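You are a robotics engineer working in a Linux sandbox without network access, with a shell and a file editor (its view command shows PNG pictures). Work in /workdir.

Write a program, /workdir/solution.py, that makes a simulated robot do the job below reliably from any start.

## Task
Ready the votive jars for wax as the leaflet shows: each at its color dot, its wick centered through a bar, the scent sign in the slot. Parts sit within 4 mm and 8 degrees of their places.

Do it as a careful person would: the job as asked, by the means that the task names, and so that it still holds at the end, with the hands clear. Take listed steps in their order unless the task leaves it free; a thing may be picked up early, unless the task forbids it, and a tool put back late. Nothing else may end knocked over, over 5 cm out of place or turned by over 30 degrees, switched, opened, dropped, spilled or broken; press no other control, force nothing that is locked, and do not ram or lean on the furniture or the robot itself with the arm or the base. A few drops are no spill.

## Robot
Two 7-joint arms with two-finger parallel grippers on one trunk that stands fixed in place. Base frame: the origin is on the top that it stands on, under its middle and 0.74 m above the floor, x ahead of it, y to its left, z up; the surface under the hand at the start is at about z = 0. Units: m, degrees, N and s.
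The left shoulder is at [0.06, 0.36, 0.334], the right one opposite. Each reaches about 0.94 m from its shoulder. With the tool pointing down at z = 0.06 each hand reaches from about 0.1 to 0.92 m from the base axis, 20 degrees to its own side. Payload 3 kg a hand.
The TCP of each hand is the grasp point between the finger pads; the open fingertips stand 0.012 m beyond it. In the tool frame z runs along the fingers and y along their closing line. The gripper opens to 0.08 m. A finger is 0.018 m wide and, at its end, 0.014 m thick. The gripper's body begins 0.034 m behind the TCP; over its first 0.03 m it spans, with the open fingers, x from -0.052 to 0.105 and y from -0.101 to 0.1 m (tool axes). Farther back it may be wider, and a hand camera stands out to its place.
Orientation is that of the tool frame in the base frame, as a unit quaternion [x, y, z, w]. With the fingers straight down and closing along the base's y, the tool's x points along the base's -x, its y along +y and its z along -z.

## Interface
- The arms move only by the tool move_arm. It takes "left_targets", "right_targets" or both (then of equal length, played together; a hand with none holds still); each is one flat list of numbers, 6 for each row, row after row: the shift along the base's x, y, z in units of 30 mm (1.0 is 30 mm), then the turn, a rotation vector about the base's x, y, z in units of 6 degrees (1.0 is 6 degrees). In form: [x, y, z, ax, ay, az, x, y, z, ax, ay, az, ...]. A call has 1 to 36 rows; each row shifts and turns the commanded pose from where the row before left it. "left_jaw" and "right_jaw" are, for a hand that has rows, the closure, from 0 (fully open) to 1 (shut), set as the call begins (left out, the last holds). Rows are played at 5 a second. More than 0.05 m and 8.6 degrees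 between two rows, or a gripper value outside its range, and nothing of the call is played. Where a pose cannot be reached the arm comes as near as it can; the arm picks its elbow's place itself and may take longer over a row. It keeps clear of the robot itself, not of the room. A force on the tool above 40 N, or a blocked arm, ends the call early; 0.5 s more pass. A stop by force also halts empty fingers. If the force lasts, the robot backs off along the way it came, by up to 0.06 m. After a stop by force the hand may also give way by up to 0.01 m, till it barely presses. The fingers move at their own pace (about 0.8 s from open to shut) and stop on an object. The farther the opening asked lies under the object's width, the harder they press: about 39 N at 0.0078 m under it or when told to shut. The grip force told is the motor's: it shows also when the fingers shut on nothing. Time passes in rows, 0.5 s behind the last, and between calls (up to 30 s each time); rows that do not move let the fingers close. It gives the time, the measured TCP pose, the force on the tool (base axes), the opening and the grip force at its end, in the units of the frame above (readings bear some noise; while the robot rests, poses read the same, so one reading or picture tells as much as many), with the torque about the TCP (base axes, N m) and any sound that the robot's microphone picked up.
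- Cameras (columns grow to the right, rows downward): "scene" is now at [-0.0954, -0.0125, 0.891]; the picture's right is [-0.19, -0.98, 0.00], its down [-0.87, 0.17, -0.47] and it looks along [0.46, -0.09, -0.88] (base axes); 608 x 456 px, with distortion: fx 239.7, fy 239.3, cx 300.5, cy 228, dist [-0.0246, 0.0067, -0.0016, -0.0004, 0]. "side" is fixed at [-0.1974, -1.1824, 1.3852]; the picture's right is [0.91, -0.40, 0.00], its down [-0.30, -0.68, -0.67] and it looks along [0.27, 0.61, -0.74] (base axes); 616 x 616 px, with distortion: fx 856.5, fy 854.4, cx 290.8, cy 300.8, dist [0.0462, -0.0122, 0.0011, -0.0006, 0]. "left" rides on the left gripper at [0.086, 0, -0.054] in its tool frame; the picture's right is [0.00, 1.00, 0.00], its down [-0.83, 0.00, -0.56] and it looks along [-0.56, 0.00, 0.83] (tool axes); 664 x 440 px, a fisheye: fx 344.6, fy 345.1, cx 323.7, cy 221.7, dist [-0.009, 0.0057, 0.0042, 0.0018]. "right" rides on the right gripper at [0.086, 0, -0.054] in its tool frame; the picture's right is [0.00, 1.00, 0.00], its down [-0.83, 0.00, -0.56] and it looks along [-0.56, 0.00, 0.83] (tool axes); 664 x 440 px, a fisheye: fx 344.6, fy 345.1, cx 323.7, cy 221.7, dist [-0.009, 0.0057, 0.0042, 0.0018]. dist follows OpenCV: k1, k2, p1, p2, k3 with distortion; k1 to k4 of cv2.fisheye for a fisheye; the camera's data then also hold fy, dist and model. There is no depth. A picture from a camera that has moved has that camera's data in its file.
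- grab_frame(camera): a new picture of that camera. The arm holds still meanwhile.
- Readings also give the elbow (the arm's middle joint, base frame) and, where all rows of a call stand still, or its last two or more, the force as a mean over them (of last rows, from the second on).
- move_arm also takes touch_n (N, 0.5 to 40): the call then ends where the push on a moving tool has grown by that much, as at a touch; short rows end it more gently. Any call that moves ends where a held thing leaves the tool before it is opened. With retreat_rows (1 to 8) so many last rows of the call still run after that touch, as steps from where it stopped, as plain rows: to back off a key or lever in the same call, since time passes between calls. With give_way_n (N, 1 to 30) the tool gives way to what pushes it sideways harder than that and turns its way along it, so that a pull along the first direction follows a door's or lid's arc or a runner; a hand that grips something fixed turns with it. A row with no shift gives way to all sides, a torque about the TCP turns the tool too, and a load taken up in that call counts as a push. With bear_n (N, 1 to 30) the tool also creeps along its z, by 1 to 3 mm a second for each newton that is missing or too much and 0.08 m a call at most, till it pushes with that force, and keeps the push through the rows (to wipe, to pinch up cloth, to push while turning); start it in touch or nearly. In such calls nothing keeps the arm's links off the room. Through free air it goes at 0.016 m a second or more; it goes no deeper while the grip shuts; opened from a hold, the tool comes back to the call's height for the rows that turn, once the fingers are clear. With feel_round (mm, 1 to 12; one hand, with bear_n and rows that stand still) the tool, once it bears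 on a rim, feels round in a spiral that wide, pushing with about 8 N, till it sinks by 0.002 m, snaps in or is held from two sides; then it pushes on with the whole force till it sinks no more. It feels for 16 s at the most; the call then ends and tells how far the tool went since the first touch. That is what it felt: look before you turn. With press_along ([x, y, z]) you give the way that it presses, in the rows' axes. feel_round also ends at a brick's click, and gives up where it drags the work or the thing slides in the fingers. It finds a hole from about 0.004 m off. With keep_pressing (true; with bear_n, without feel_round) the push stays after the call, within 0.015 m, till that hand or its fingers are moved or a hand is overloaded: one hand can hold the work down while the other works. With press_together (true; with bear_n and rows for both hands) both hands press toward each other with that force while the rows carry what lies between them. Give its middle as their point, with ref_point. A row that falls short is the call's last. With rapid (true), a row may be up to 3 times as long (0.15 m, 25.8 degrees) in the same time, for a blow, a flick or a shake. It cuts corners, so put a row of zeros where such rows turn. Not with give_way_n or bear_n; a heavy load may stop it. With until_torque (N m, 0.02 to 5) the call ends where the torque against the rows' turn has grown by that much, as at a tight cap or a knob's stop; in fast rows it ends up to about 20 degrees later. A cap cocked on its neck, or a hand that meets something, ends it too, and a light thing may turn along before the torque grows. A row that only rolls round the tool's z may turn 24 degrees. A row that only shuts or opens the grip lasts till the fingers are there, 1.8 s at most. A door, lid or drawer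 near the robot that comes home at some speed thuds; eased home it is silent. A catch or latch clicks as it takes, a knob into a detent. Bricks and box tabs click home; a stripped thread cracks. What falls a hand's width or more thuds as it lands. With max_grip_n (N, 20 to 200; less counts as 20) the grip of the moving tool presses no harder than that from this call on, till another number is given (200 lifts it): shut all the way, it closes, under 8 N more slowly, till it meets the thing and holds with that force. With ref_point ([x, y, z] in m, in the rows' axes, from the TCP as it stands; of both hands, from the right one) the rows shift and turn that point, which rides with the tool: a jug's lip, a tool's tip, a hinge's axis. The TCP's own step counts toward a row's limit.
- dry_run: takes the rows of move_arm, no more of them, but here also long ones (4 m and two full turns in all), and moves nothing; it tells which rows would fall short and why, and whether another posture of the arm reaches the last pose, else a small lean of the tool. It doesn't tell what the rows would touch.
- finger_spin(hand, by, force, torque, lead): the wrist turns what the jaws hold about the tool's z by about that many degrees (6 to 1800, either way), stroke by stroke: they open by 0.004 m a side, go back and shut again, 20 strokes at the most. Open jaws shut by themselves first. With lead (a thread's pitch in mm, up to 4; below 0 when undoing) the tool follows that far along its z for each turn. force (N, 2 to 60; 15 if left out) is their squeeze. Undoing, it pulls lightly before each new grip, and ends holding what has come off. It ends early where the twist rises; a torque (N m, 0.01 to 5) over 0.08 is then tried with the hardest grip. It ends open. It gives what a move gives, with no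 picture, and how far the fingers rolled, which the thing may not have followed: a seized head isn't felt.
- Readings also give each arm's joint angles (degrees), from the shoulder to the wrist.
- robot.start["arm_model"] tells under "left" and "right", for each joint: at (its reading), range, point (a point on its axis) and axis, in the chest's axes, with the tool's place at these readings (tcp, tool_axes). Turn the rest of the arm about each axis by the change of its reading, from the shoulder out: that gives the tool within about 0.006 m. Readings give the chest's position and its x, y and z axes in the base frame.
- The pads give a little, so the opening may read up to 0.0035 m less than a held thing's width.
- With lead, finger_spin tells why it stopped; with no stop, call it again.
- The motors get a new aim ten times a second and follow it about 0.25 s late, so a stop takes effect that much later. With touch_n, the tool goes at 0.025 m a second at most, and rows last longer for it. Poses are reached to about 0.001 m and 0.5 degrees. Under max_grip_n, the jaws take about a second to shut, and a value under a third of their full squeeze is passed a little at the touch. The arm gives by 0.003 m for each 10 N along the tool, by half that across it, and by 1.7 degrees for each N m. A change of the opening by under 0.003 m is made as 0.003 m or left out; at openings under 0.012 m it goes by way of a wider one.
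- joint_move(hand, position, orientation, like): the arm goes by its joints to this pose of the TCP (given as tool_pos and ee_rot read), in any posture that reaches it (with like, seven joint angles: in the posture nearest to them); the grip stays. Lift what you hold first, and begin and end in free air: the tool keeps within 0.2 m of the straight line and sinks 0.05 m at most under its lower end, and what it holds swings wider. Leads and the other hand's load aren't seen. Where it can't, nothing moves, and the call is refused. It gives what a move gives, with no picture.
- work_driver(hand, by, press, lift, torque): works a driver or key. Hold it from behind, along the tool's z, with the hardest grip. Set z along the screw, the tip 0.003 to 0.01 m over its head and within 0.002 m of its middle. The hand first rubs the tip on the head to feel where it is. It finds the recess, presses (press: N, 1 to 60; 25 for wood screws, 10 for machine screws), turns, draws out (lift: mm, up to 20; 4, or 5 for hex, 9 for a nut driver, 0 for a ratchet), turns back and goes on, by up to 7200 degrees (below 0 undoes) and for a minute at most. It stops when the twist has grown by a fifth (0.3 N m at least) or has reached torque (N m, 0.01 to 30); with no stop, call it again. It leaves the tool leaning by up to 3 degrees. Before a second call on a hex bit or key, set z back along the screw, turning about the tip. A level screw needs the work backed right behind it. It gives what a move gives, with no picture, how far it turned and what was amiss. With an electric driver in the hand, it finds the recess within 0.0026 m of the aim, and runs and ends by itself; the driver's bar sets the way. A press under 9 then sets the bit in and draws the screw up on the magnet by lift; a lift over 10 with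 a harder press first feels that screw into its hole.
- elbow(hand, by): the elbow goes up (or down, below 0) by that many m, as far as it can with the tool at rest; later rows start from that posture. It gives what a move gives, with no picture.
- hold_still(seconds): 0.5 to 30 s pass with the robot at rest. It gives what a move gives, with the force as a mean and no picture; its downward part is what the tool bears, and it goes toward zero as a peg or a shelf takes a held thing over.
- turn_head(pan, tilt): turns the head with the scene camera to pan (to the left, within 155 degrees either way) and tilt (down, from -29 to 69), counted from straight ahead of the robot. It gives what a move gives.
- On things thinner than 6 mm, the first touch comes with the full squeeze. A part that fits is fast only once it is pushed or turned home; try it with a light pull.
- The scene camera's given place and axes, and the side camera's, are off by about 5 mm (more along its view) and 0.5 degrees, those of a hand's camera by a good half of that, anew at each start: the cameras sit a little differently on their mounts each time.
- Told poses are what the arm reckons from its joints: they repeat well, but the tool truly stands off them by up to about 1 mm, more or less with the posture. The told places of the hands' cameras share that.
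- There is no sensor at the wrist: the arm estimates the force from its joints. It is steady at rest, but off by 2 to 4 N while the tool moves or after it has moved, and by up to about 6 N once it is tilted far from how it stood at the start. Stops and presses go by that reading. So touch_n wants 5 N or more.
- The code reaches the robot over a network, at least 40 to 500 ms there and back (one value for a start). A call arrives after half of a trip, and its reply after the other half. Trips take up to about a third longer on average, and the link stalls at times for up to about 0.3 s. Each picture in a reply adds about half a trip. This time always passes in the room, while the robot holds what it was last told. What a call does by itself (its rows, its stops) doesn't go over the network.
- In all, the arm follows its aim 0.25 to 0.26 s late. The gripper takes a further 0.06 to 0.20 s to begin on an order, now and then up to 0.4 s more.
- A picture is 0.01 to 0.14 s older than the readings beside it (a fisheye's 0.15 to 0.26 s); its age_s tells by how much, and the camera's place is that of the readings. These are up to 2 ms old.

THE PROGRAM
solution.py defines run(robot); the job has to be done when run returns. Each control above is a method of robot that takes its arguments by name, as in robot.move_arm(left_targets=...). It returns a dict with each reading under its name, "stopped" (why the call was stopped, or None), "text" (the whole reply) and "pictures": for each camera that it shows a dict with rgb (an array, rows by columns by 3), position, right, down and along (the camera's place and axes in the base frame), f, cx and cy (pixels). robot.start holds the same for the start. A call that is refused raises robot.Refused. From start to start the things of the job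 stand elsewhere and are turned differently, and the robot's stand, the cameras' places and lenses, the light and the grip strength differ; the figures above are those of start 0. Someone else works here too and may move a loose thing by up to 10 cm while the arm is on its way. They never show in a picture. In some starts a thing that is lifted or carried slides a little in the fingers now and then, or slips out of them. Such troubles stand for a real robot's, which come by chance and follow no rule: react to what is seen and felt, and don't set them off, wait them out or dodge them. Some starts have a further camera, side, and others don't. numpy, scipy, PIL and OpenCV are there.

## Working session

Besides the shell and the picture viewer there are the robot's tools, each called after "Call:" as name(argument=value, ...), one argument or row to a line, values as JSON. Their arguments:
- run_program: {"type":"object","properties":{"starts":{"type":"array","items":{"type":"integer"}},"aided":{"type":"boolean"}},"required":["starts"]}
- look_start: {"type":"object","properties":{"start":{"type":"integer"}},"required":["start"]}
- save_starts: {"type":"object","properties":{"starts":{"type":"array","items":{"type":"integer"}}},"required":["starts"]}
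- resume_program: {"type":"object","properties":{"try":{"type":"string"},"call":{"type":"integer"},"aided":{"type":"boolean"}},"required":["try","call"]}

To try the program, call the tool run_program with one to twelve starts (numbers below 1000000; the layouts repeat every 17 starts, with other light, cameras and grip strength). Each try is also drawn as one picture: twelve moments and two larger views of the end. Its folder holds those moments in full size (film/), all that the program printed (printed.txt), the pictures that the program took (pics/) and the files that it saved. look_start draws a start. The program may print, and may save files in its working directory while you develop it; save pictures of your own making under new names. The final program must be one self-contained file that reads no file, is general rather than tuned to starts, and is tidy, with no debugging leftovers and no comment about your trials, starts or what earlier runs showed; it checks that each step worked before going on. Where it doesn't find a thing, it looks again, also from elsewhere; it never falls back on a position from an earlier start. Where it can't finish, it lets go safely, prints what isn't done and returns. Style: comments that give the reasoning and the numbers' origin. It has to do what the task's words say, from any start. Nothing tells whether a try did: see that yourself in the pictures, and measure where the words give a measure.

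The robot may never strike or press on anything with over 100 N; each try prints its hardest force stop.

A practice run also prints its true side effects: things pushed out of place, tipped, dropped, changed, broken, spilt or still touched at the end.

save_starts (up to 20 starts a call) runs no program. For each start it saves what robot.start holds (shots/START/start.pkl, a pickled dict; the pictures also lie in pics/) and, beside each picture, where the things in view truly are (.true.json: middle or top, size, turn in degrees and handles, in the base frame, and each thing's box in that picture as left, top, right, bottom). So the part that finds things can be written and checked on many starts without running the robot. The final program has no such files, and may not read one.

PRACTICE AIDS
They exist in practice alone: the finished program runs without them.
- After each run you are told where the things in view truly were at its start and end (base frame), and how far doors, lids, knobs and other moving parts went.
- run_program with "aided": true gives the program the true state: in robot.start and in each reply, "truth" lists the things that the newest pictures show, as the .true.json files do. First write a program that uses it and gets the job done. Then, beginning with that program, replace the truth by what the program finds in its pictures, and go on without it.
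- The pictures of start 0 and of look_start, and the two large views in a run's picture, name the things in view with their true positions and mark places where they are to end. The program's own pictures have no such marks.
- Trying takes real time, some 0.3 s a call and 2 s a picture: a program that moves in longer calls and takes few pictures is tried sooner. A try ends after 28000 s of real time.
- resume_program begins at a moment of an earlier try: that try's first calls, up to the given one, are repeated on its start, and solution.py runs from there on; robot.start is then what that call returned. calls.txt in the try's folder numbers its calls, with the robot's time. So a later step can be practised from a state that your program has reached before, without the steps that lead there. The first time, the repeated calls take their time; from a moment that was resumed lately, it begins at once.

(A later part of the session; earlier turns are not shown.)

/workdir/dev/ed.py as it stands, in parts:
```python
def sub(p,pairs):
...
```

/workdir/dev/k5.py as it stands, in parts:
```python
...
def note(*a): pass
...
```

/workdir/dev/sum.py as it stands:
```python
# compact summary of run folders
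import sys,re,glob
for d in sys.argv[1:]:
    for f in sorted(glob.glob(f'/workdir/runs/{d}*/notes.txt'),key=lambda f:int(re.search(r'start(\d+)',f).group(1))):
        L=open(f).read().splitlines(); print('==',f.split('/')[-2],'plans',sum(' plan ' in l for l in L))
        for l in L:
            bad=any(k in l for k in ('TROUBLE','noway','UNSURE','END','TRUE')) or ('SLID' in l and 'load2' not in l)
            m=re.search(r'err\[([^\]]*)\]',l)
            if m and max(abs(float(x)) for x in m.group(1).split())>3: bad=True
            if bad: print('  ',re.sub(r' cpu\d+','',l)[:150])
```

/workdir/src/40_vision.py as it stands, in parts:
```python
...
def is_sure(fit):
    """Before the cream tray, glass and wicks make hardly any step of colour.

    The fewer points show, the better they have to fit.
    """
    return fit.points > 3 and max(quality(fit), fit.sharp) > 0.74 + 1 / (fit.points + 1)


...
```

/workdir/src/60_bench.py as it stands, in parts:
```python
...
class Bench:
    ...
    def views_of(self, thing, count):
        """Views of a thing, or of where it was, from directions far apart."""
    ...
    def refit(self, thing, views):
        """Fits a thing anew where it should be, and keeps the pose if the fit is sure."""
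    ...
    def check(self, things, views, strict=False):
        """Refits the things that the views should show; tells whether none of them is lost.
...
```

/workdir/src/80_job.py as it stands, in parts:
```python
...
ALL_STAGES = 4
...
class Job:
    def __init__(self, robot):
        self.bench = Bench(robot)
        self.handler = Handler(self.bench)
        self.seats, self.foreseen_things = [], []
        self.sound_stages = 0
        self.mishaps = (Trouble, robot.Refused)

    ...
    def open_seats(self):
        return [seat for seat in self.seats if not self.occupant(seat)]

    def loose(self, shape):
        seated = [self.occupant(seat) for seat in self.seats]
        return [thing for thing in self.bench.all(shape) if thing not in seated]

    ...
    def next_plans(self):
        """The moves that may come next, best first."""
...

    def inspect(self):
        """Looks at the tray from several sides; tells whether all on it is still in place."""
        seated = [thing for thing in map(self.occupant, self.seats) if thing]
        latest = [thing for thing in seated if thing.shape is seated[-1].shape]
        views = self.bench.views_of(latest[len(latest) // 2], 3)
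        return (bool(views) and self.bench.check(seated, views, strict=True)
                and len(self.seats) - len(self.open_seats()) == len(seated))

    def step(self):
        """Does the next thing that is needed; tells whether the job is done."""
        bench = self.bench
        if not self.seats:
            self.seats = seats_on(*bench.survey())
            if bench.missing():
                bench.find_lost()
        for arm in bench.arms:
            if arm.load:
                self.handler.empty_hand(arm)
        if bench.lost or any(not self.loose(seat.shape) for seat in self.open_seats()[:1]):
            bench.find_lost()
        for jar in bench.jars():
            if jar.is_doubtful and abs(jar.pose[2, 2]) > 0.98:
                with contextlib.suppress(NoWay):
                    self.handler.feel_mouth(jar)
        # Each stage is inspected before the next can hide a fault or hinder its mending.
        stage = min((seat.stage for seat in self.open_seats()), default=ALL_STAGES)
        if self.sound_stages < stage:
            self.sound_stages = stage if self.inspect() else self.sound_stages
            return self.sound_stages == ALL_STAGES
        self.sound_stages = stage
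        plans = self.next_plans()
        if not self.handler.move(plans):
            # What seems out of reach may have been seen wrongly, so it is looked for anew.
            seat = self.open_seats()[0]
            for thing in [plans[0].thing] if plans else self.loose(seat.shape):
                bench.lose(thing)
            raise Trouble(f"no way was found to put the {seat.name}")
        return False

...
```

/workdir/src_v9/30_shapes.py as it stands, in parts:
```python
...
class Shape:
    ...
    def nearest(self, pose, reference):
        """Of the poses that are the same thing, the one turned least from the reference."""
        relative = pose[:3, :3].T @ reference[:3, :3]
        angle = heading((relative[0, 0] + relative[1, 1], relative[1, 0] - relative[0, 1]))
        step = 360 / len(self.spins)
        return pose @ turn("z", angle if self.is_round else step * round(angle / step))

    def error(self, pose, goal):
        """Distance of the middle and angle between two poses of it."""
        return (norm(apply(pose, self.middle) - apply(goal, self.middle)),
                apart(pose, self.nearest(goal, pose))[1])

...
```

Call:
run_program(
  starts=[200,201,202,203,204,205],
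  aided=true,
)

```text
start 200: the program ran to its end; ended at 594 s after 393 calls; force stops 0; side effects: none; picture: runs/048_start200/film.png
truly, at the start (base frame, m): amber votive jar middle [0.214, 0.151, 0.031], turned -61.0 degrees; tabbed wick middle [0.12, -0.064, 0.045], turned -86.0 degrees; wick bar middle [0.39, -0.198, 0.007], turned 57.0 degrees; green votive jar middle [0.443, 0.223, 0.031], turned -179.0 degrees; tabbed wick middle [0.241, -0.204, 0.045], turned -114.0 degrees; wick bar middle [0.414, -0.315, 0.007], turned 163.0 degrees; blue votive jar middle [0.324, 0.382, 0.031], turned -178.0 degrees; tabbed wick middle [0.271, -0.356, 0.045], turned -79.0 degrees; wick bar middle [0.45, -0.392, 0.007], turned 166.0 degrees; scent sign middle [0.455, -0.194, 0.038], turned -89.0 degrees; sign block middle [0.455, -0.194, 0.013], turned -89.0 degrees; leaflet middle [0.608, 0.012, 0.133], turned -96.0 degrees; scent oil tin middle [0.699, -0.47, 0.055], turned 0.0 degrees
truly, at the end (base frame, m): amber votive jar middle [0.349, 0.13, 0.041], turned 14.0 degrees; tabbed wick middle [0.35, 0.031, 0.063], turned -90.0 degrees; wick bar middle [0.35, 0.13, 0.075], turned -180.0 degrees; green votive jar middle [0.349, 0.03, 0.041], turned -179.0 degrees; tabbed wick middle [0.349, -0.069, 0.063], turned -112.0 degrees; wick bar middle [0.348, -0.07, 0.075], turned 0.0 degrees; blue votive jar middle [0.349, -0.07, 0.041], turned 168.0 degrees; tabbed wick middle [0.349, 0.129, 0.063], turned -97.0 degrees; wick bar middle [0.35, 0.03, 0.075], turned -180.0 degrees; scent sign middle [0.407, 0.029, 0.04], turned -90.0 degrees

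start 201: the program ran to its end; ended at 840 s after 527 calls; force stops 0; side effects: none; picture: runs/048_start201/film.png
truly, at the start (base frame, m): amber votive jar middle [0.251, 0.194, 0.031], turned -24.0 degrees; tabbed wick middle [0.126, -0.136, 0.045], turned -101.0 degrees; wick bar middle [0.304, -0.198, 0.007], turned -14.0 degrees; green votive jar middle [0.45, 0.095, 0.031], turned 0.0 degrees; tabbed wick middle [0.322, -0.354, 0.045], turned -91.0 degrees; wick bar middle [0.275, -0.291, 0.007], turned 94.0 degrees; blue votive jar middle [0.091, 0.203, 0.031], turned 16.0 degrees; tabbed wick middle [0.217, -0.365, 0.045], turned -109.0 degrees; wick bar middle [0.4, -0.336, 0.007], turned -127.0 degrees; scent sign middle [0.513, -0.248, 0.038], turned -79.0 degrees; leaflet middle [0.611, 0.064, 0.133], turned -89.0 degrees; scent oil tin middle [0.649, -0.52, 0.055], turned 0.0 degrees; sign block middle [0.513, -0.248, 0.013], turned -79.0 degrees
truly, at the end (base frame, m): amber votive jar middle [0.3, 0.08, 0.041], turned 35.0 degrees; tabbed wick middle [0.3, -0.02, 0.063], turned -97.0 degrees; wick bar middle [0.299, 0.08, 0.075], turned 0.0 degrees; green votive jar middle [0.299, -0.02, 0.041], turned 0.0 degrees; tabbed wick middle [0.299, -0.119, 0.063], turned 164.0 degrees; wick bar middle [0.298, -0.119, 0.075], turned 0.0 degrees; blue votive jar middle [0.3, -0.12, 0.041], turned 15.0 degrees; tabbed wick middle [0.3, 0.08, 0.063], turned -85.0 degrees; wick bar middle [0.299, -0.02, 0.075], turned -180.0 degrees; scent sign middle [0.357, -0.02, 0.04], turned -90.0 degrees

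start 202: the program ran to its end; ended at 535 s after 382 calls; force stops 0; side effects: none; picture: runs/048_start202/film.png
truly, at the start (base frame, m): amber votive jar middle [0.285, 0.231, 0.031], turned 94.0 degrees; tabbed wick middle [0.19, -0.201, 0.045], turned -124.0 degrees; wick bar middle [0.485, -0.119, 0.007], turned -83.0 degrees; green votive jar middle [0.442, 0.226, 0.031], turned 53.0 degrees; tabbed wick middle [0.329, -0.348, 0.045], turned -111.0 degrees; wick bar middle [0.4, -0.331, 0.007], turned -23.0 degrees; blue votive jar middle [0.293, 0.375, 0.031], turned 179.0 degrees; tabbed wick middle [0.298, -0.273, 0.045], turned -116.0 degrees; wick bar middle [0.297, -0.437, 0.007], turned -108.0 degrees; scent sign middle [0.506, -0.304, 0.038], turned -116.0 degrees; leaflet middle [0.64, -0.017, 0.133], turned -88.0 degrees; sign block middle [0.506, -0.304, 0.013], turned -116.0 degrees; scent oil tin middle [0.699, -0.52, 0.055], turned 0.0 degrees; soy wax box middle [0.689, 0.48, 0.07], turned -84.0 degrees
truly, at the end (base frame, m): amber votive jar middle [0.349, 0.079, 0.041], turned 138.0 degrees; tabbed wick middle [0.35, 0.079, 0.063], turned -128.0 degrees; wick bar middle [0.35, 0.079, 0.075], turned 0.0 degrees; green votive jar middle [0.35, -0.02, 0.041], turned 54.0 degrees; tabbed wick middle [0.35, -0.02, 0.063], turned -160.0 degrees; wick bar middle [0.349, -0.12, 0.075], turned 180.0 degrees; blue votive jar middle [0.349, -0.12, 0.041], turned 163.0 degrees; tabbed wick middle [0.349, -0.12, 0.063], turned -114.0 degrees; wick bar middle [0.349, -0.02, 0.075], turned -180.0 degrees; scent sign middle [0.407, -0.019, 0.04], turned -90.0 degrees

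start 203: the program ran to its end; ended at 584 s after 398 calls; force stops 0; side effects: none; picture: runs/048_start203/film.png
truly, at the start (base frame, m): amber votive jar middle [0.231, 0.1, 0.031], turned 168.0 degrees; tabbed wick middle [0.142, -0.209, 0.045], turned -113.0 degrees; wick bar middle [0.457, -0.302, 0.007], turned 37.0 degrees; green votive jar middle [0.324, 0.308, 0.031], turned 121.0 degrees; tabbed wick middle [0.372, -0.321, 0.045], turned -79.0 degrees; wick bar middle [0.396, -0.401, 0.007], turned 24.0 degrees; blue votive jar middle [0.134, 0.193, 0.031], turned -36.0 degrees; tabbed wick middle [0.168, -0.283, 0.045], turned -109.0 degrees; wick bar middle [0.342, -0.494, 0.007], turned 54.0 degrees; scent sign middle [0.554, -0.206, 0.038], turned -107.0 degrees; leaflet middle [0.59, 0.084, 0.133], turned -84.0 degrees; sign block middle [0.554, -0.206, 0.013], turned -107.0 degrees; scent oil tin middle [0.699, -0.57, 0.055], turned 0.0 degrees
truly, at the end (base frame, m): amber votive jar middle [0.349, 0.03, 0.041], turned 167.0 degrees; tabbed wick middle [0.349, -0.17, 0.063], turned -102.0 degrees; wick bar middle [0.349, 0.03, 0.075], turned 0.0 degrees; green votive jar middle [0.349, -0.07, 0.041], turned 121.0 degrees; tabbed wick middle [0.349, -0.07, 0.063], turned -72.0 degrees; wick bar middle [0.349, -0.071, 0.075], turned 0.0 degrees; blue votive jar middle [0.349, -0.17, 0.041], turned -51.0 degrees; tabbed wick middle [0.349, 0.031, 0.063], turned -112.0 degrees; wick bar middle [0.35, -0.17, 0.075], turned 0.0 degrees; scent sign middle [0.407, -0.071, 0.04], turned -90.0 degrees

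start 204: the program ran to its end; ended at 748 s after 492 calls; force stops 0; side effects: none; picture: runs/048_start204/film.png
truly, at the start (base frame, m): amber votive jar middle [0.437, 0.102, 0.031], turned -127.0 degrees; tabbed wick middle [0.215, -0.281, 0.045], turned -99.0 degrees; wick bar middle [0.391, -0.345, 0.007], turned -16.0 degrees; green votive jar middle [0.487, 0.253, 0.031], turned -95.0 degrees; tabbed wick middle [0.319, -0.404, 0.045], turned -128.0 degrees; wick bar middle [0.471, -0.432, 0.007], turned -48.0 degrees; blue votive jar middle [0.238, 0.131, 0.031], turned -57.0 degrees; tabbed wick middle [0.195, -0.4, 0.006], turned -110.0 degrees; wick bar middle [0.438, -0.507, 0.007], turned 6.0 degrees; scent sign middle [0.548, -0.323, 0.038], turned -95.0 degrees; leaflet middle [0.64, 0.004, 0.133], turned -87.0 degrees; scent oil tin middle [0.699, -0.62, 0.055], turned 0.0 degrees; sign block middle [0.548, -0.323, 0.013], turned -95.0 degrees
truly, at the end (base frame, m): amber votive jar middle [0.348, -0.02, 0.041], turned -124.0 degrees; tabbed wick middle [0.35, -0.121, 0.063], turned -106.0 degrees; wick bar middle [0.349, -0.02, 0.075], turned 0.0 degrees; green votive jar middle [0.35, -0.12, 0.041], turned -95.0 degrees; tabbed wick middle [0.35, -0.22, 0.063], turned -172.0 degrees; wick bar middle [0.35, -0.121, 0.075], turned 0.0 degrees; blue votive jar middle [0.349, -0.22, 0.041], turned -87.0 degrees; tabbed wick middle [0.349, -0.02, 0.063], turned 120.0 degrees; wick bar middle [0.35, -0.22, 0.075], turned 0.0 degrees; scent sign middle [0.408, -0.119, 0.04], turned -90.0 degrees

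start 205: the program ran to its end; ended at 554 s after 395 calls; force stops 0; side effects: none; picture: runs/048_start205/film.png
truly, at the start (base frame, m): amber votive jar middle [0.169, -0.034, 0.031], turned 176.0 degrees; tabbed wick middle [0.183, -0.389, 0.045], turned -88.0 degrees; wick bar middle [0.484, -0.375, 0.007], turned 22.0 degrees; green votive jar middle [0.515, 0.101, 0.031], turned 23.0 degrees; tabbed wick middle [0.381, -0.517, 0.045], turned -88.0 degrees; wick bar middle [0.324, -0.464, 0.007], turned 14.0 degrees; blue votive jar middle [0.106, 0.154, 0.031], turned 42.0 degrees; tabbed wick middle [0.221, -0.458, 0.045], turned -86.0 degrees; wick bar middle [0.565, -0.509, 0.007], turned -80.0 degrees; scent sign middle [0.462, -0.492, 0.038], turned -82.0 degrees; sign block middle [0.462, -0.492, 0.013], turned -82.0 degrees; leaflet middle [0.645, -0.22, 0.133], turned -91.0 degrees; scent oil tin middle [0.699, -0.72, 0.055], turned 0.0 degrees; soy wax box middle [0.689, 0.28, 0.07], turned -84.0 degrees
truly, at the end (base frame, m): amber votive jar middle [0.35, -0.12, 0.041], turned -169.0 degrees; tabbed wick middle [0.349, -0.32, 0.063], turned -84.0 degrees; wick bar middle [0.35, -0.22, 0.075], turned 0.0 degrees; green votive jar middle [0.349, -0.22, 0.041], turned 23.0 degrees; tabbed wick middle [0.349, -0.221, 0.063], turned -83.0 degrees; wick bar middle [0.351, -0.121, 0.075], turned 0.0 degrees; blue votive jar middle [0.349, -0.319, 0.041], turned 26.0 degrees; tabbed wick middle [0.349, -0.121, 0.063], turned -118.0 degrees; wick bar middle [0.349, -0.32, 0.075], turned 0.0 degrees; scent sign middle [0.407, -0.221, 0.04], turned -90.0 degrees
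```

```bash
cd /workdir/dev; python3 sum.py 048; for s in 200 201 202 203 204 205; do tail -1 ../runs/048_start$s/notes.txt | cut -c1-60; done
```

```text
== 048_start200 plans 10
   [391 p77 589s] END []
== 048_start201 plans 13
   [398 p77 627s] refit wick err[-3.6 -3.1 -0. ] t3/0 s0.71c0.39n45 s0.83c0.44n48 
   [460 p91 726s] refit wick err[-0.7 -0.7 -0. ] t0/1 s0.70c0.00n40 UNSURE
   [525 p106 834s] END []
== 048_start202 plans 11
   [271 p57 380s] TRUE slide wick bar [-0.4 -1.7 -0.7] tilt 0 at [ 0.348 -0.119 0.121]
   [380 p79 531s] END []
== 048_start203 plans 11
   [132 p25 193s] noway the right arm would fall short of the blue jar
   [275 p54 410s] load bar err[-0.4 0.2 2.4] y-0.4 t0/0 s1.00c0.95n48 SLID [ 1.2 0.3 -2. 0. 0. -0. ] 0.0173
   [298 p59 444s] load bar err[-0.2 0.6 2.1] y-0.6 t0/0 s1.00c0.95n48 SLID [ 1.2 0.2 -2.1 0. 0.4 -0. ] 0.0173
   [322 p64 475s] load bar err[0. 0.4 2.8] y-0.3 t0/0 s1.00c0.93n44 SLID [ 1.1 0.3 -2.5 -0.1 0.1 0.1] 0.0175
   [396 p77 580s] END []
== 048_start204 plans 14
   [149 p29 252s] load wick err[ 1.3 -0. 0.4] t3/2 s1.00c0.96n19 SLID [ 2. -0.1 -1.8 -0. 2.8 -0.1] 0.0019
   [188 p37 305s] refit amber jar err[-26.9 75.6 -0. ] t0/0 s0.10c-0.02n117 GONE
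   [205 p41 331s] refit amber jar err[-26.9 75.6 -0. ] t0/0 s0.10c0.00n474 GONE
   [490 p99 744s] END []
== 048_start205 plans 10
   [390 p77 544s] END []
[391 p77 589s cpu73] END []
[525 p106 834s cpu103] END []
[380 p79 531s cpu85] END []
[396 p77 580s cpu77] END []
[490 p99 744s cpu129] END []
[391 p77 547s cpu71] unwind right [ 8.8 6.2 5.2 133.7 8. 58.
```

```bash
cd /workdir/dev; grep -E 'plan |later|refit wick|found' ../runs/048_start201/notes.txt | sed -E 's/ cpu[0-9]+//' | cut -c1-150 | tail -48; echo; grep -E 'plan |load bar|TRUE' ../runs/048_start203/notes.txt | sed -E 's/ cpu[0-9]+//' | cut -c1-170 | tail -18
```

```text
[100 p20 163s] plan amber jar 0.33 left [ 0.2501 0.1938 0.05 -44.8935 30.0567 -0.1921] -> [0.2987 0.0803 0.01 ]
[123 p25 195s] plan blue jar 0.92 right [ 0.09  0.2031 0.05 -30.0677 30.0338 0.0901] -> [ 0.2987 -0.1197 0.01 ]
[168 p33 263s] plan wick 0.64 left [ 0.1251 -0.1358 0.081 -30.0097 15.0284 0.0303] -> [ 0.2987 -0.0197 0.018 ]
[175 p34 280s] refit wick err[-0.7 0.6 -0. ] t0/0 s0.93c1.00n43 
[178 p35 285s] refit wick err[-0.4 0.7 -0. ] t0/0 s0.91c0.93n56 
[194 p38 313s] refit wick err[-1.4 0.4 -0. ] t0/0 s1.00c1.00n22 
[194 p38 313s] plan wick 0.3 left [ 0.3212 -0.3542 0.081 -45.022 -15.0181 -0.0594] -> [ 0.2987 -0.1197 0.018 ]
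[199 p39 321s] refit wick err[ 0. 0.1 -0. ] t0/0 s0.95c0.95n56 
[199 p39 321s] refit wick err[ 0.1 -0.6 -0. ] t0/0 s0.95c0.50n57 
[202 p40 326s] refit wick err[-0.4 0.2 -0. ] t0/0 s0.93c0.58n55 
[220 p43 356s] refit wick err[-0.2 -0.1 -0. ] t0/0 s0.97c0.32n31 
[220 p43 356s] plan wick 0.71 left [ 0.2172 -0.3655 0.081 -165.1148 -30.1265 -0.239 ] -> [0.2987 0.0803 0.018 ]
[225 p44 363s] refit wick err[-0.7 -0.7 -0. ] t0/0 s0.82c0.07n56 
[229 p45 369s] refit wick err[-0.3 -0.6 -0. ] t0/0 s0.95c-0.04n55 
[247 p48 402s] refit wick err[ 0.1 0.4 -0. ] t0/0 s0.88c0.58n25 
[259 p51 423s] refit wick err[-0.7 -0.1 -0. ] t0/0 s1.00c0.93n64 
[259 p51 423s] refit wick err[-0.9 -0.2 -0. ] t0/0 s0.94c0.87n69 
[259 p51 423s] refit wick err[-0.6 -0.2 -0. ] t0/0 s0.96c0.62n99 
[259 p51 423s] plan bar 0.96 left [ 0.2745 -0.2906 0.0185 -86.157 -0.1819 0.1474] -> [ 0.2987 -0.1197 0.068 ]
[282 p56 460s] plan bar 1.34 left [ 0.3434 -0.2083 0.0172 -14.2989 29.9688 0.0515] -> [0.2987 0.0803 0.068 ]
[305 p61 500s] plan bar 1.68 left [ 0.4165 -0.3128 0.0182 53.4088 14.9217 0.3098] -> [ 0.2987 -0.0197 0.068 ]
[350 p69 560s] refit wick err[-0.8 -0.1 -0. ] t0/0 s0.97c0.32n65 
[350 p69 560s] refit wick err[-0.7 -0.7 -0. ] t0/0 s0.90c0.39n42 
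[350 p69 560s] refit wick err[-0.5 -0.7 -0. ] t0/1 s0.93c0.40n59 
[350 p69 560s] plan sign 2.74 left [ 0.5068 -0.2175 0.0721 -78.9992 0.0995 0.1427] -> [ 0.357 -0.0198 0.01 ]
[398 p77 627s] refit wick err[-0.8 -0.4 -0. ] t0/0 s0.84c0.41n56 
[398 p77 627s] refit wick err[-3.6 -3.1 -0. ] t3/0 s0.71c0.39n45 s0.83c0.44n48 
[398 p77 627s] refit wick err[-0.9 -0.1 -0. ] t0/1 s0.75c0.40n32 
[398 p77 627s] plan bar 1.96 left [ 0.3271 -0.02  0.0862 179.9264 -14.9903 -0.0182] -> [ 0.3 -0.325 0. ]
[421 p82 667s] plan wick 0.2 left [ 0.2976 -0.022 0.0989 -60.6795 14.3567 2.6401] -> [ 0.2987 -0.0197 0.018 ]
[426 p83 676s] refit wick err[-1.8 -0.6 -0. ] t3/0 s0.40c0.01n25 s0.57c0.93n23 
[430 p84 682s] refit wick err[-1.8 -0.6 -0. ] t3/0 s0.35c0.22n37 GONE
[448 p88 707s] refit wick err[-0.7 -0.7 -0. ] t0/1 s0.90c0.40n78 
[448 p88 707s] refit wick err[-0.8 -0.4 -0. ] t0/0 s0.90c0.68n77 
[448 p88 707s] refit wick err[-2.2 -1.1 -0. ] t3/0 s0.81c0.79n108 
[460 p91 726s] refit wick err[-0.6 -0. -0. ] t0/0 s0.93c0.45n57 
[460 p91 726s] refit wick err[-2.1 -1.1 -0. ] t3/0 s0.81c0.93n48 
[460 p91 726s] refit wick err[-0.7 -0.7 -0. ] t0/1 s0.70c0.00n40 UNSURE
[476 p95 754s] refit wick err[-0.9 -0.1 -0. ] t0/0 s0.91c0.74n57 
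[476 p95 754s] refit wick err[-1.4 -0.3 -0. ] t0/0 s0.77c0.78n96 s0.94c0.80n95 
[476 p95 754s] refit wick err[-2. -1.1 -0. ] t1/1 s0.72c0.60n82 s0.80c0.65n81 
[490 p98 777s] refit wick err[-1.1 -0.1 -0. ] t0/0 s0.91c0.67n47 
[490 p98 777s] refit wick err[-0.8 -0.2 -0. ] t0/0 s0.87c0.92n55 
[490 p98 777s] refit wick err[-0.2 -0.2 -0. ] t1/1 s0.72c0.51n60 s0.95c0.47n60 
[490 p98 777s] plan bar 0.98 left [ 0.3195 -0.3057 0.0182 -135.2067 -15.0075 0.0006] -> [ 0.2987 -0.0197 0.068 ]
[525 p106 834s] refit wick err[-0.7 0. -0. ] t0/0 s0.87c0.49n46 
[525 p106 834s] refit wick err[-0.9 -0.2 -0. ] t0/0 s0.74c0.30n50 
[525 p106 834s] refit wick err[-0.3 0.4 -0. ] t1/1 s0.94c0.48n64 

[78 p15 89s] plan amber jar 0.28 left [ 0.2307 0.1008 0.05 -60.0801 29.9286 0.1804] -> [0.3497 0.0296 0.01 ]
[101 p20 148s] plan green jar 0.28 left [ 0.3248 0.3089 0.05 -15.1418 30.0326 0.3091] -> [ 0.3498 -0.0704 0.01 ]
[124 p25 180s] plan blue jar 0.67 right [ 0.1337 0.1927 0.05 0.0254 14.7789 -0.1108] -> [ 0.3499 -0.1704 0.01 ]
[132 p25 193s] plan blue jar 0.78 right [ 0.1337 0.1927 0.05 0.0585 29.7788 -0.1235] -> [ 0.3499 -0.1704 0.01 ]
[174 p33 244s] plan wick 0.21 right [ 0.3716 -0.3219 0.081 -0.0251 14.8248 0.005 ] -> [ 0.3498 -0.0704 0.018 ]
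[198 p38 284s] plan wick 0.86 left [ 0.1423 -0.2097 0.081 -150.0168 -29.9185 -0.0167] -> [ 0.3499 -0.1704 0.018 ]
[224 p43 328s] plan wick 0.74 left [ 0.1685 -0.2844 0.081 -135.0497 -45.1037 -0.0688] -> [0.3497 0.0296 0.018 ]
[259 p51 386s] plan bar 1.52 right [ 0.4242 -0.39 0.0172 23.3859 30.0323 0.2358] -> [ 0.3498 -0.0704 0.068 ]
[275 p54 410s] load bar err[-0.4 0.2 2.4] y-0.4 t0/0 s1.00c0.95n48 SLID [ 1.2 0.3 -2. 0. 0. -0. ] 0.0173
[279 p55 416s] load bar err[0.2 0.4 2.2] y0.3 t0/0 s0.96c0.97n48 [ 0. 0. -0.1 0. 0.1 0. ] 0.0173
[286 p56 429s] plan bar 1.18 right [ 0.3591 -0.4693 0.0173 54.2817 29.9024 0.1959] -> [ 0.3499 -0.1704 0.068 ]
[298 p59 444s] load bar err[-0.2 0.6 2.1] y-0.6 t0/0 s1.00c0.95n48 SLID [ 1.2 0.2 -2.1 0. 0.4 -0. ] 0.0173
[302 p60 449s] load bar err[0.7 0.5 2.9] y-0.6 t0/0 s0.98c0.96n48 [ 0. 0. -0.1 0. 0.1 -0. ] 0.0173
[310 p61 462s] plan bar 1.66 right [ 0.4605 -0.3009 0.0211 36.6952 15.2374 0.005 ] -> [0.3497 0.0296 0.068 ]
[322 p64 475s] load bar err[0. 0.4 2.8] y-0.3 t0/0 s1.00c0.93n44 SLID [ 1.1 0.3 -2.5 -0.1 0.1 0.1] 0.0175
[326 p65 482s] load bar err[-0.6 0.4 2.8] y0.1 t0/0 s0.95c0.98n44 [ 0.2 0. -0.1 -0. -0.1 0. ] 0.0175
[356 p69 517s] plan sign 2.99 right [ 0.5447 -0.2375 0.0717 72.9014 -29.6078 -0.204 ] -> [ 0.4081 -0.0703 0.01 ]
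```

```bash
cd /workdir/dev; python3 - <<'E'
from ed import sub
sub('80_job.py',[
(("    def inspect(self):","    def step(self):"),
'''    def inspect(self):
        """Looks from several sides whether all that has been seated is still in place."""
        seated = [thing for thing in map(self.occupant, self.seats) if thing]
        latest = [thing for thing in seated if thing.shape is seated[-1].shape]
        views = self.bench.views_of(latest[len(latest) // 2], 3)
        self.bench.check(seated if views else [], views, strict=True)

    def reconsider(self, seat):
        """What seems to be just out of its seat is seen from all round before it is redone."""
        for thing in self.loose(seat.shape):
            distance, angle = seat.shape.error(thing.pose, seat.pose)
            if distance < 0.01 and angle < 15 and not thing.is_vouched:
                views = self.bench.views_of(thing, 4)
                seen, thing.pose = thing.pose, seat.shape.nearest(seat.pose, thing.pose)
                note('RECONSIDER', seat.name, round(distance * 1000, 1), round(angle))
                if not (views and is_sure(self.bench.refit(thing, views))):
                    thing.pose = seen
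                thing.is_vouched = True

'''),
(("        # Each stage is inspected","        plans = self.next_plans()"),
'''        for seat in self.open_seats():
            self.reconsider(seat)
        # Each stage is inspected before the next can hide a fault or hinder its mending.
        stage = min((seat.stage for seat in self.open_seats()), default=ALL_STAGES)
        if stage > self.stage:
            self.inspect()
            self.stage = stage
            return False
        self.stage = stage
        if stage == ALL_STAGES:
            return True
'''),
("        self.sound_stages = 0\n","        self.stage = 0\n"),
])
E
sed -i "s/for k in ('TROUBLE',/for k in ('RECONSIDER','TROUBLE',/" sum.py; bash build.sh
```

```text
(no output)
```

Call:
run_program(
  starts=[206,207,210,211,212,213],
  aided=true,
)

```text
start 206: the program ran to its end; ended at 659 s after 394 calls; force stops 0; side effects: none; picture: runs/049_start206/film.png
truly, at the start (base frame, m): amber votive jar middle [0.186, -0.054, 0.031], turned 157.0 degrees; tabbed wick middle [0.301, -0.397, 0.045], turned -78.0 degrees; wick bar middle [0.387, -0.343, 0.007], turned 148.0 degrees; green votive jar middle [0.314, 0.146, 0.031], turned -28.0 degrees; tabbed wick middle [0.262, -0.275, 0.045], turned -93.0 degrees; wick bar middle [0.384, -0.405, 0.007], turned -8.0 degrees; blue votive jar middle [0.223, 0.276, 0.031], turned 103.0 degrees; tabbed wick middle [0.337, -0.509, 0.045], turned -98.0 degrees; wick bar middle [0.407, -0.526, 0.007], turned 62.0 degrees; scent sign middle [0.509, -0.395, 0.038], turned -96.0 degrees; leaflet middle [0.644, -0.032, 0.133], turned -91.0 degrees; sign block middle [0.509, -0.395, 0.013], turned -96.0 degrees; scent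 oil tin middle [0.699, -0.62, 0.055], turned 0.0 degrees
truly, at the end (base frame, m): amber votive jar middle [0.349, -0.02, 0.041], turned 156.0 degrees; tabbed wick middle [0.35, -0.019, 0.063], turned -79.0 degrees; wick bar middle [0.349, -0.22, 0.075], turned -180.0 degrees; green votive jar middle [0.349, -0.12, 0.041], turned -28.0 degrees; tabbed wick middle [0.348, -0.12, 0.063], turned -83.0 degrees; wick bar middle [0.35, -0.02, 0.075], turned 0.0 degrees; blue votive jar middle [0.35, -0.22, 0.041], turned 150.0 degrees; tabbed wick middle [0.35, -0.22, 0.063], turned -97.0 degrees; wick bar middle [0.35, -0.12, 0.075], turned -180.0 degrees; scent sign middle [0.408, -0.119, 0.04], turned -90.0 degrees

start 207: the program ran to its end; ended at 554 s after 385 calls; force stops 0; side effects: none; picture: runs/049_start207/film.png
truly, at the start (base frame, m): amber votive jar middle [0.2, 0.231, 0.031], turned 97.0 degrees; tabbed wick middle [0.266, -0.172, 0.045], turned -83.0 degrees; wick bar middle [0.348, -0.226, 0.007], turned 19.0 degrees; green votive jar middle [0.535, 0.245, 0.031], turned 94.0 degrees; tabbed wick middle [0.21, -0.3, 0.045], turned -118.0 degrees; wick bar middle [0.354, -0.309, 0.007], turned 13.0 degrees; blue votive jar middle [0.438, 0.325, 0.031], turned 43.0 degrees; tabbed wick middle [0.263, -0.235, 0.045], turned -86.0 degrees; wick bar middle [0.467, -0.413, 0.007], turned -9.0 degrees; scent sign middle [0.458, -0.292, 0.038], turned -70.0 degrees; sign block middle [0.458, -0.292, 0.013], turned -70.0 degrees; leaflet middle [0.625, -0.106, 0.133], turned -96.0 degrees; soy wax box middle [0.689, 0.48, 0.07], turned -84.0 degrees; scent oil tin middle [0.699, -0.52, 0.055], turned 0.0 degrees
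truly, at the end (base frame, m): amber votive jar middle [0.349, 0.081, 0.041], turned 97.0 degrees; tabbed wick middle [0.35, 0.081, 0.063], turned -90.0 degrees; wick bar middle [0.35, 0.08, 0.075], turned -179.0 degrees; green votive jar middle [0.349, -0.021, 0.041], turned 94.0 degrees; tabbed wick middle [0.35, -0.021, 0.063], turned -113.0 degrees; wick bar middle [0.35, -0.02, 0.075], turned 180.0 degrees; blue votive jar middle [0.349, -0.121, 0.041], turned 28.0 degrees; tabbed wick middle [0.349, -0.12, 0.063], turned -92.0 degrees; wick bar middle [0.35, -0.12, 0.075], turned 0.0 degrees; scent sign middle [0.407, -0.019, 0.04], turned -90.0 degrees

start 210: the program ran to its end; ended at 662 s after 432 calls; force stops 0; side effects: none; picture: runs/049_start210/film.png
truly, at the start (base frame, m): amber votive jar middle [0.363, 0.299, 0.031], turned 146.0 degrees; tabbed wick middle [0.256, -0.092, 0.045], turned -107.0 degrees; wick bar middle [0.335, -0.117, 0.007], turned -1.0 degrees; green votive jar middle [0.533, 0.392, 0.031], turned 81.0 degrees; tabbed wick middle [0.179, -0.175, 0.045], turned -54.0 degrees; wick bar middle [0.356, -0.174, 0.007], turned 146.0 degrees; blue votive jar middle [0.363, 0.402, 0.031], turned 100.0 degrees; tabbed wick middle [0.311, -0.278, 0.045], turned -62.0 degrees; wick bar middle [0.419, -0.268, 0.007], turned 79.0 degrees; scent sign middle [0.462, -0.134, 0.038], turned -83.0 degrees; leaflet middle [0.612, 0.113, 0.133], turned -87.0 degrees; sign block middle [0.462, -0.134, 0.013], turned -83.0 degrees; soy wax box middle [0.689, 0.58, 0.07], turned -84.0 degrees; scent oil tin middle [0.699, -0.42, 0.055], turned 0.0 degrees
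truly, at the end (base frame, m): amber votive jar middle [0.349, 0.18, 0.041], turned 146.0 degrees; tabbed wick middle [0.35, 0.18, 0.063], turned -99.0 degrees; wick bar middle [0.35, 0.18, 0.075], turned 180.0 degrees; green votive jar middle [0.35, 0.08, 0.041], turned 46.0 degrees; tabbed wick middle [0.349, 0.08, 0.063], turned -53.0 degrees; wick bar middle [0.349, -0.019, 0.075], turned -180.0 degrees; blue votive jar middle [0.349, -0.02, 0.041], turned 100.0 degrees; tabbed wick middle [0.35, -0.019, 0.063], turned -64.0 degrees; wick bar middle [0.35, 0.081, 0.075], turned 180.0 degrees; scent sign middle [0.408, 0.081, 0.04], turned -90.0 degrees
Trying again, since the green jar can't be brought to its place as it is held.

start 211: the program ran to its end; ended at 522 s after 384 calls; force stops 0; side effects: none; picture: runs/049_start211/film.png
truly, at the start (base frame, m): amber votive jar middle [0.407, 0.286, 0.031], turned -69.0 degrees; tabbed wick middle [0.255, -0.138, 0.045], turned -104.0 degrees; wick bar middle [0.56, -0.079, 0.007], turned 162.0 degrees; green votive jar middle [0.391, 0.379, 0.031], turned -75.0 degrees; tabbed wick middle [0.309, -0.256, 0.045], turned -107.0 degrees; wick bar middle [0.326, -0.19, 0.007], turned 35.0 degrees; blue votive jar middle [0.237, 0.267, 0.031], turned -86.0 degrees; tabbed wick middle [0.142, -0.186, 0.045], turned -86.0 degrees; wick bar middle [0.401, -0.297, 0.007], turned -25.0 degrees; scent sign middle [0.496, -0.206, 0.038], turned -63.0 degrees; sign block middle [0.496, -0.206, 0.013], turned -63.0 degrees; leaflet middle [0.624, 0.21, 0.133], turned -79.0 degrees; scent oil tin middle [0.699, -0.42, 0.055], turned 0.0 degrees
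truly, at the end (base frame, m): amber votive jar middle [0.35, 0.18, 0.041], turned -69.0 degrees; tabbed wick middle [0.349, 0.179, 0.063], turned -112.0 degrees; wick bar middle [0.349, 0.08, 0.075], turned 180.0 degrees; green votive jar middle [0.349, 0.081, 0.041], turned -90.0 degrees; tabbed wick middle [0.35, 0.08, 0.063], turned -98.0 degrees; wick bar middle [0.349, 0.18, 0.075], turned 180.0 degrees; blue votive jar middle [0.349, -0.02, 0.041], turned -56.0 degrees; tabbed wick middle [0.349, -0.02, 0.063], turned -83.0 degrees; wick bar middle [0.349, -0.02, 0.075], turned -180.0 degrees; scent sign middle [0.407, 0.081, 0.04], turned -90.0 degrees

start 212: the program ran to its end; ended at 684 s after 460 calls; force stops 0; side effects: none; picture: runs/049_start212/film.png
truly, at the start (base frame, m): amber votive jar middle [0.185, 0.2, 0.031], turned -112.0 degrees; tabbed wick middle [0.167, -0.031, 0.045], turned -88.0 degrees; wick bar middle [0.373, -0.142, 0.007], turned 34.0 degrees; green votive jar middle [0.424, 0.366, 0.031], turned 88.0 degrees; tabbed wick middle [0.278, -0.191, 0.045], turned -117.0 degrees; wick bar middle [0.351, -0.211, 0.007], turned -11.0 degrees; blue votive jar middle [0.275, 0.398, 0.031], turned -30.0 degrees; tabbed wick middle [0.189, -0.278, 0.045], turned -67.0 degrees; wick bar middle [0.42, -0.393, 0.007], turned -157.0 degrees; scent sign middle [0.454, -0.223, 0.038], turned -101.0 degrees; sign block middle [0.454, -0.223, 0.013], turned -101.0 degrees; scent oil tin middle [0.699, -0.42, 0.055], turned 0.0 degrees; leaflet middle [0.621, 0.009, 0.133], turned -93.0 degrees
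truly, at the end (base frame, m): amber votive jar middle [0.349, 0.18, 0.041], turned -38.0 degrees; tabbed wick middle [0.349, 0.18, 0.063], turned -83.0 degrees; wick bar middle [0.349, 0.181, 0.075], turned -180.0 degrees; green votive jar middle [0.35, 0.08, 0.041], turned 87.0 degrees; tabbed wick middle [0.349, 0.081, 0.063], turned -115.0 degrees; wick bar middle [0.35, -0.02, 0.075], turned 0.0 degrees; blue votive jar middle [0.35, -0.02, 0.041], turned -30.0 degrees; tabbed wick middle [0.35, -0.02, 0.063], turned -34.0 degrees; wick bar middle [0.349, 0.08, 0.075], turned -180.0 degrees; scent sign middle [0.408, 0.081, 0.04], turned -90.0 degrees

start 213: the program ran to its end; ended at 545 s after 406 calls; force stops 0; side effects: none; picture: runs/049_start213/film.png
truly, at the start (base frame, m): amber votive jar middle [0.203, 0.074, 0.031], turned 65.0 degrees; tabbed wick middle [0.302, -0.242, 0.045], turned -119.0 degrees; wick bar middle [0.249, -0.139, 0.007], turned -110.0 degrees; green votive jar middle [0.347, 0.21, 0.031], turned 129.0 degrees; tabbed wick middle [0.37, -0.226, 0.045], turned -59.0 degrees; wick bar middle [0.322, -0.342, 0.007], turned -36.0 degrees; blue votive jar middle [0.058, 0.194, 0.031], turned 140.0 degrees; tabbed wick middle [0.231, -0.273, 0.045], turned -110.0 degrees; wick bar middle [0.435, -0.427, 0.007], turned 14.0 degrees; scent sign middle [0.53, -0.246, 0.038], turned -65.0 degrees; leaflet middle [0.62, 0.035, 0.133], turned -88.0 degrees; sign block middle [0.53, -0.246, 0.013], turned -65.0 degrees; scent oil tin middle [0.699, -0.52, 0.055], turned 0.0 degrees
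truly, at the end (base frame, m): amber votive jar middle [0.349, 0.08, 0.041], turned 65.0 degrees; tabbed wick middle [0.35, 0.081, 0.063], turned -120.0 degrees; wick bar middle [0.35, 0.08, 0.075], turned 0.0 degrees; green votive jar middle [0.349, -0.021, 0.041], turned 129.0 degrees; tabbed wick middle [0.348, -0.119, 0.063], turned -57.0 degrees; wick bar middle [0.349, -0.119, 0.075], turned 0.0 degrees; blue votive jar middle [0.349, -0.119, 0.041], turned 110.0 degrees; tabbed wick middle [0.35, -0.02, 0.063], turned -105.0 degrees; wick bar middle [0.35, -0.02, 0.075], turned 0.0 degrees; scent sign middle [0.408, -0.021, 0.04], turned -90.0 degrees
```

```bash
cd /workdir/dev; python3 sum.py 049; grep -v -E 'tray s|down ' ../runs/049_start210/notes.txt | sed -E 's/ cpu[0-9]+//' | cut -c1-190 | awk '/plan green/{f=1} f' | head -30
```

```text
== 049_start206 plans 10
   [278 p55 474s] TRUE slide wick bar [ 1. 0.4 -2.2] tilt 3 at [ 0.349 -0.12 0.119]
   [366 p74 618s] TRUE slide scent sign [-0.8 1.7 -2.7] tilt 3 at [ 0.416 -0.119 0.06 ]
   [392 p78 654s] END []
== 049_start207 plans 10
   [383 p77 549s] END []
== 049_start210 plans 12
   [79 p16 127s] refit green jar err[-53. 22.6 -0. ] t0/0 s0.16c-0.01n117 GONE
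   [96 p20 149s] refit green jar err[-53. 22.6 -0. ] t0/0 s0.22c-0.04n474 GONE
   [155 p33 240s] TROUBLE the green jar can't be brought to its place as it is held
   [226 p47 352s] load wick err[-0.5 -1.9 1.2] t2/0 s1.00c0.88n42 SLID [ 3.6 -0.1 -0.5 -0.1 -2.1 -0. ] 0.0031
   [430 p88 657s] END []
== 049_start211 plans 10
   [90 p19 126s] TRUE slide amber [ 1.8 -0.2 -0.2] tilt 0 at [0.349 0.18 0.063]
   [265 p55 368s] TRUE slide wick bar [-0.5 -1.4 -3.8] tilt 8 at [0.35 0.179 0.116]
   [265 p55 368s] load bar err[0.1 1.1 0.3] y-0.1 t8/8 s0.98c0.98n46 SLID [ 0.7 -0. 1.1 0.1 -7.7 -0.3] 0.0174
   [297 p61 407s] TRUE slide wick bar [-0.6 -1.9 -0.6] tilt 0 at [ 0.349 -0.02 0.121]
   [382 p78 517s] END []
== 049_start212 plans 12
   [107 p21 160s] refit amber jar err[ 88.1 -23.1 -0. ] t0/0 s0.00c0.00n115 GONE
   [126 p25 184s] refit amber jar err[ 88.1 -23.1 -0. ] t0/0 s0.06c-0.00n474 GONE
   [156 p30 230s] noway the right arm would fall short of the amber jar
   [458 p87 680s] RECONSIDER wick in the green jar 3.3 4
   [458 p87 680s] END []
== 049_start213 plans 12
   [131 p25 176s] noway the right arm would fall short of the blue jar
   [131 p25 176s] noway the right hand has no free way
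   [404 p77 539s] END []
[74 p15 87s] plan green jar 0.22 left [ 0.5318 0.3916 0.05 74.8977 14.9296 0.3947] -> [0.3489 0.08 0.01 ]
[79 p16 127s] refit green jar err[-53. 22.6 -0. ] t0/0 s0.16c-0.01n117 GONE
[79 p16 127s] refit blue jar err[-1.1 0.3 -0. ] t0/0 s0.98c0.99n58 
[96 p20 149s] refit amber jar err[-0.5 -0.1 -0. ] t0/0 s0.76c0.80n333 
[96 p20 149s] refit blue jar err[-0.8 -0.5 -0. ] t0/0 s0.90c0.85n472 
[96 p20 149s] refit green jar err[-53. 22.6 -0. ] t0/0 s0.22c-0.04n474 GONE
[96 p20 149s] found green jar err[-0.3 -0.6 0.6] t1/0 s0.82c0.86n455
[96 p20 149s] plan amber jar 0.28 left [ 0.3625 0.2989 0.05 -15.0473 29.9626 0.094 ] -> [0.3489 0.18 0.01 ]
[101 p21 165s] refit amber jar err[ 0.2 0.1 -0. ] t0/0 s0.93c1.00n108 
[101 p21 165s] refit blue jar err[ 0.2 -0.2 -0. ] t0/0 s0.98c0.76n122 
[104 p22 169s] refit amber jar err[-0. 0.3 -0. ] t0/0 s0.94c0.67n82 
[105 p22 172s] held [-0.5 0. 0.3 0. -0.2 -0. ] 0.0529
[108 p23 175s] load amber jar err[-0.7 -0. 0.6] t0/0 s0.94c0.67n82 [ 0.5 -0.1 -0.9 -0.1 -0.1 -0. ] 0.0529
[112 p24 179s] load amber jar err[ 0.5 -0.3 1.3] t0/0 s0.98c0.21n82 [ 0. 0. -0.1 0.1 -0. 0. ] 0.0529
[119 p25 189s] refit amber jar err[ 0.1 0.1 -0. ] t0/0 s0.99c0.31n108 
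[119 p25 189s] plan blue jar 0.28 left [ 0.3632 0.4018 0.05 15.0714 30.111 -0.1384] -> [ 0.3489 -0.02 0.01 ]
[124 p26 194s] refit blue jar err[ 0.2 -0.4 -0. ] t0/0 s0.97c0.78n108 
[127 p27 198s] refit blue jar err[ 0.2 -0.3 -0. ] t0/0 s0.93c0.67n84 
[128 p27 202s] held [-0.1 0. 0.2 0. 0. -0. ] 0.0536
[131 p28 204s] load blue jar err[-0.1 -0. 0.6] t0/0 s0.99c0.66n82 [ 0.3 -0.2 -0.4 -0.1 -0.2 -0. ] 0.0536
[135 p29 211s] load blue jar err[0.2 0.5 0.7] t0/0 s0.99c0.36n82 [ 0. 0. -0. -0. 0.1 -0. ] 0.0536
[143 p30 222s] refit blue jar err[ 0. 0. -0.] t0/0 s1.00c0.34n108 
[143 p30 222s] plan green jar 1.18 left [ 0.5844 0.3683 0.0506 -87.0204 -29.9134 -0.7537] -> [0.3489 0.08 0.01 ]
[148 p31 230s] refit green jar err[ 0.1 -1. 0.6] t1/0 s0.78c1.00n112 
[151 p32 235s] refit green jar err[ 0.3 -1. 0.6] t1/0 s0.84c1.00n38 
[152 p32 238s] held [-0.5 0. -0.5 -0. -0.2 0. ] 0.0524
[155 p33 240s] load green jar err[ 0.2 -1. 1.1] t1/0 s0.94c0.98n35 [-0.2 0.4 -0.3 0.2 -0.1 -0.1] 0.0524
[155 p33 240s] TROUBLE the green jar can't be brought to its place as it is held
[159 p34 251s] held? s0.74c1.00n35 1.92 s0.91c1.00n32 2.18
[159 p34 251s] load green jar err[-0.6 -0.3 0.8] t2/0 s0.91c1.00n32 [-0.3 -0.4 0.2 0.2 1.8 -0.1] 0.0524
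```

```bash
cd /workdir/dev; grep -v -E 'tray s|down ' ../runs/049_start210/notes.txt | sed -E 's/ cpu[0-9]+//' | cut -c1-190 | awk '/TROUBLE/{f=1} f' | head -14; grep -E 'found|plan' ../runs/049_start210/notes.txt | head -12 | cut -c1-150; sed -n 150,160p ../runs/049_start210/calls.txt; echo; grep -E 'refit wick|RECONS' ../runs/049_start212/notes.txt | tail -11 | cut -c1-150
```

```text
[155 p33 240s] TROUBLE the green jar can't be brought to its place as it is held
[159 p34 251s] held? s0.74c1.00n35 1.92 s0.91c1.00n32 2.18
[159 p34 251s] load green jar err[-0.6 -0.3 0.8] t2/0 s0.91c1.00n32 [-0.3 -0.4 0.2 0.2 1.8 -0.1] 0.0524
[167 p35 261s] refit green jar err[ 0.2 -0.7 -0. ] t0/0 s0.70c0.99n110 
[167 p35 261s] plan green jar 0.23 left [ 0.4002 0.4004 0.05 -0.0112 15.0074 0.0433] -> [0.3489 0.08 0.01 ]
[172 p36 267s] refit green jar err[-0.2 -0.2 -0. ] t0/0 s0.94c0.67n117 
[175 p37 271s] refit green jar err[ 0.4 -0.4 -0. ] t0/0 s0.94c0.62n85 
[176 p37 275s] held [-0.9 -0. 0.4 -0. -0.3 -0. ] 0.054
[179 p38 277s] load green jar err[-0.8 -0.2 0.8] t0/0 s0.96c0.61n85 [ 0.2 -0.1 -0.9 -0.2 -0.2 -0. ] 0.054
[183 p39 284s] load green jar err[-0.3 0.6 1. ] t0/0 s0.92c0.45n84 [ 0.1 0. -0.1 -0. -0. -0. ] 0.054
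[190 p40 294s] refit green jar err[-0.6 -0.3 -0. ] t0/0 s0.93c0.62n106 
[192 p40 298s] unwind right [-17.7 -25.7 13.4 113.9 2.6 120.5 -6.3] 0.56 [ -1.7 -24.8 1.3 113.9 0.2 120.3 -0.6] [ 0.3598 -0.3599 0.5197]
[193 p40 300s] unwind right [ -1.9 -24.8 1.5 114. 0.2 120.4 -0.7] 0.06 [ -1.9 -24.8 1.5 114. 0.2 120.4 -0.7] [ 0.3597 -0.3597 0.5198]
[197 p41 305s] refit green jar err[-0.4 0. -0. ] t0/0 s0.92c0.66n106 
[74 p15 87s cpu10] found amber jar err[ 0.3 0.4 -0. ] t0/0 s0.86c0.70n455
[74 p15 87s cpu11] found green jar err[-1. -0.4 -0. ] t0/0 s0.92c0.81n500
[74 p15 87s cpu13] found blue jar err[-0.2 -1.1 -0. ] t0/0 s0.85c0.98n428
[74 p15 87s cpu15] found sign block err[ 0. -0.2 -0. ] y-0.1 t0/0 s0.86c0.62n420
[74 p15 87s cpu15] found sign err[ 0. -0.1 -0. ] y-0.2 t0/0 s0.97c0.72n270
[74 p15 87s cpu25] found bar err[-0.1 -0.8 -0. ] y0.3 t0/0 s0.88c0.61n377
[74 p15 87s cpu25] found bar err[ 0.1 -0.8 -0. ] y0.1 t0/0 s0.83c0.70n343
[74 p15 87s cpu25] found bar err[ 0.7 -0.5 -0. ] y0.2 t0/0 s0.94c0.69n259
[74 p15 87s cpu30] found wick err[-0.2 -0.8 -0. ] t0/0 s1.00c0.87n265
[74 p15 87s cpu30] found wick err[-0.4 -0.8 -0. ] t0/0 s0.98c0.80n207
[74 p15 87s cpu30] found wick err[-0.4 -0.2 -0. ] t0/0 s0.95c0.75n193
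[74 p15 87s cpu45] plan green jar 0.22 left [ 0.5318 0.3916 0.05 74.8977 14.9296 0.3947] -> [0.3489 0.08 0.01 ]
150 234.6 s hold_still
151 234.8 s grab_frame
152 237.9 s move_arm
153 239.0 s move_arm
154 240.2 s hold_still
155 240.4 s grab_frame
156 247.0 s dry_run
157 249.7 s move_arm
158 250.9 s hold_still
159 251.1 s grab_frame
160 252.6 s move_arm

[298 p57 456s cpu67] refit wick err[ 0.4 -0.7 -0. ] t0/0 s0.93c0.84n73 
[298 p57 456s cpu67] refit wick err[ 0.4 -0.2 -0. ] t0/0 s0.90c0.54n73 
[298 p57 456s cpu67] refit wick err[ 0.1 -0.3 -0. ] t0/0 s0.97c0.54n40 
[386 p75 586s cpu74] refit wick err[ 0.2 -0.7 -0. ] t0/0 s0.95c0.62n64 
[386 p75 586s cpu74] refit wick err[ 0.4 -0.4 -0. ] t0/0 s0.96c0.76n51 
[386 p75 586s cpu74] refit wick err[ 0.1 -0.8 -0. ] t0/0 s0.88c0.37n66 
[439 p83 655s cpu77] refit wick err[ 0.2 -0.9 -0. ] t0/0 s0.94c0.90n36 
[439 p83 655s cpu78] refit wick err[-2.5 -1. -0.1] t4/0 s0.76c0.67n38 s0.83c0.77n35 
[439 p83 655s cpu78] refit wick err[-0.1 -0.3 -0. ] t0/0 s0.90c0.32n60 
[458 p87 680s cpu79] RECONSIDER wick in the green jar 3.3 4
[458 p87 680s cpu79] refit wick err[ 0.5 -0.9 -0. ] t0/0 s0.88c0.57n81 
```

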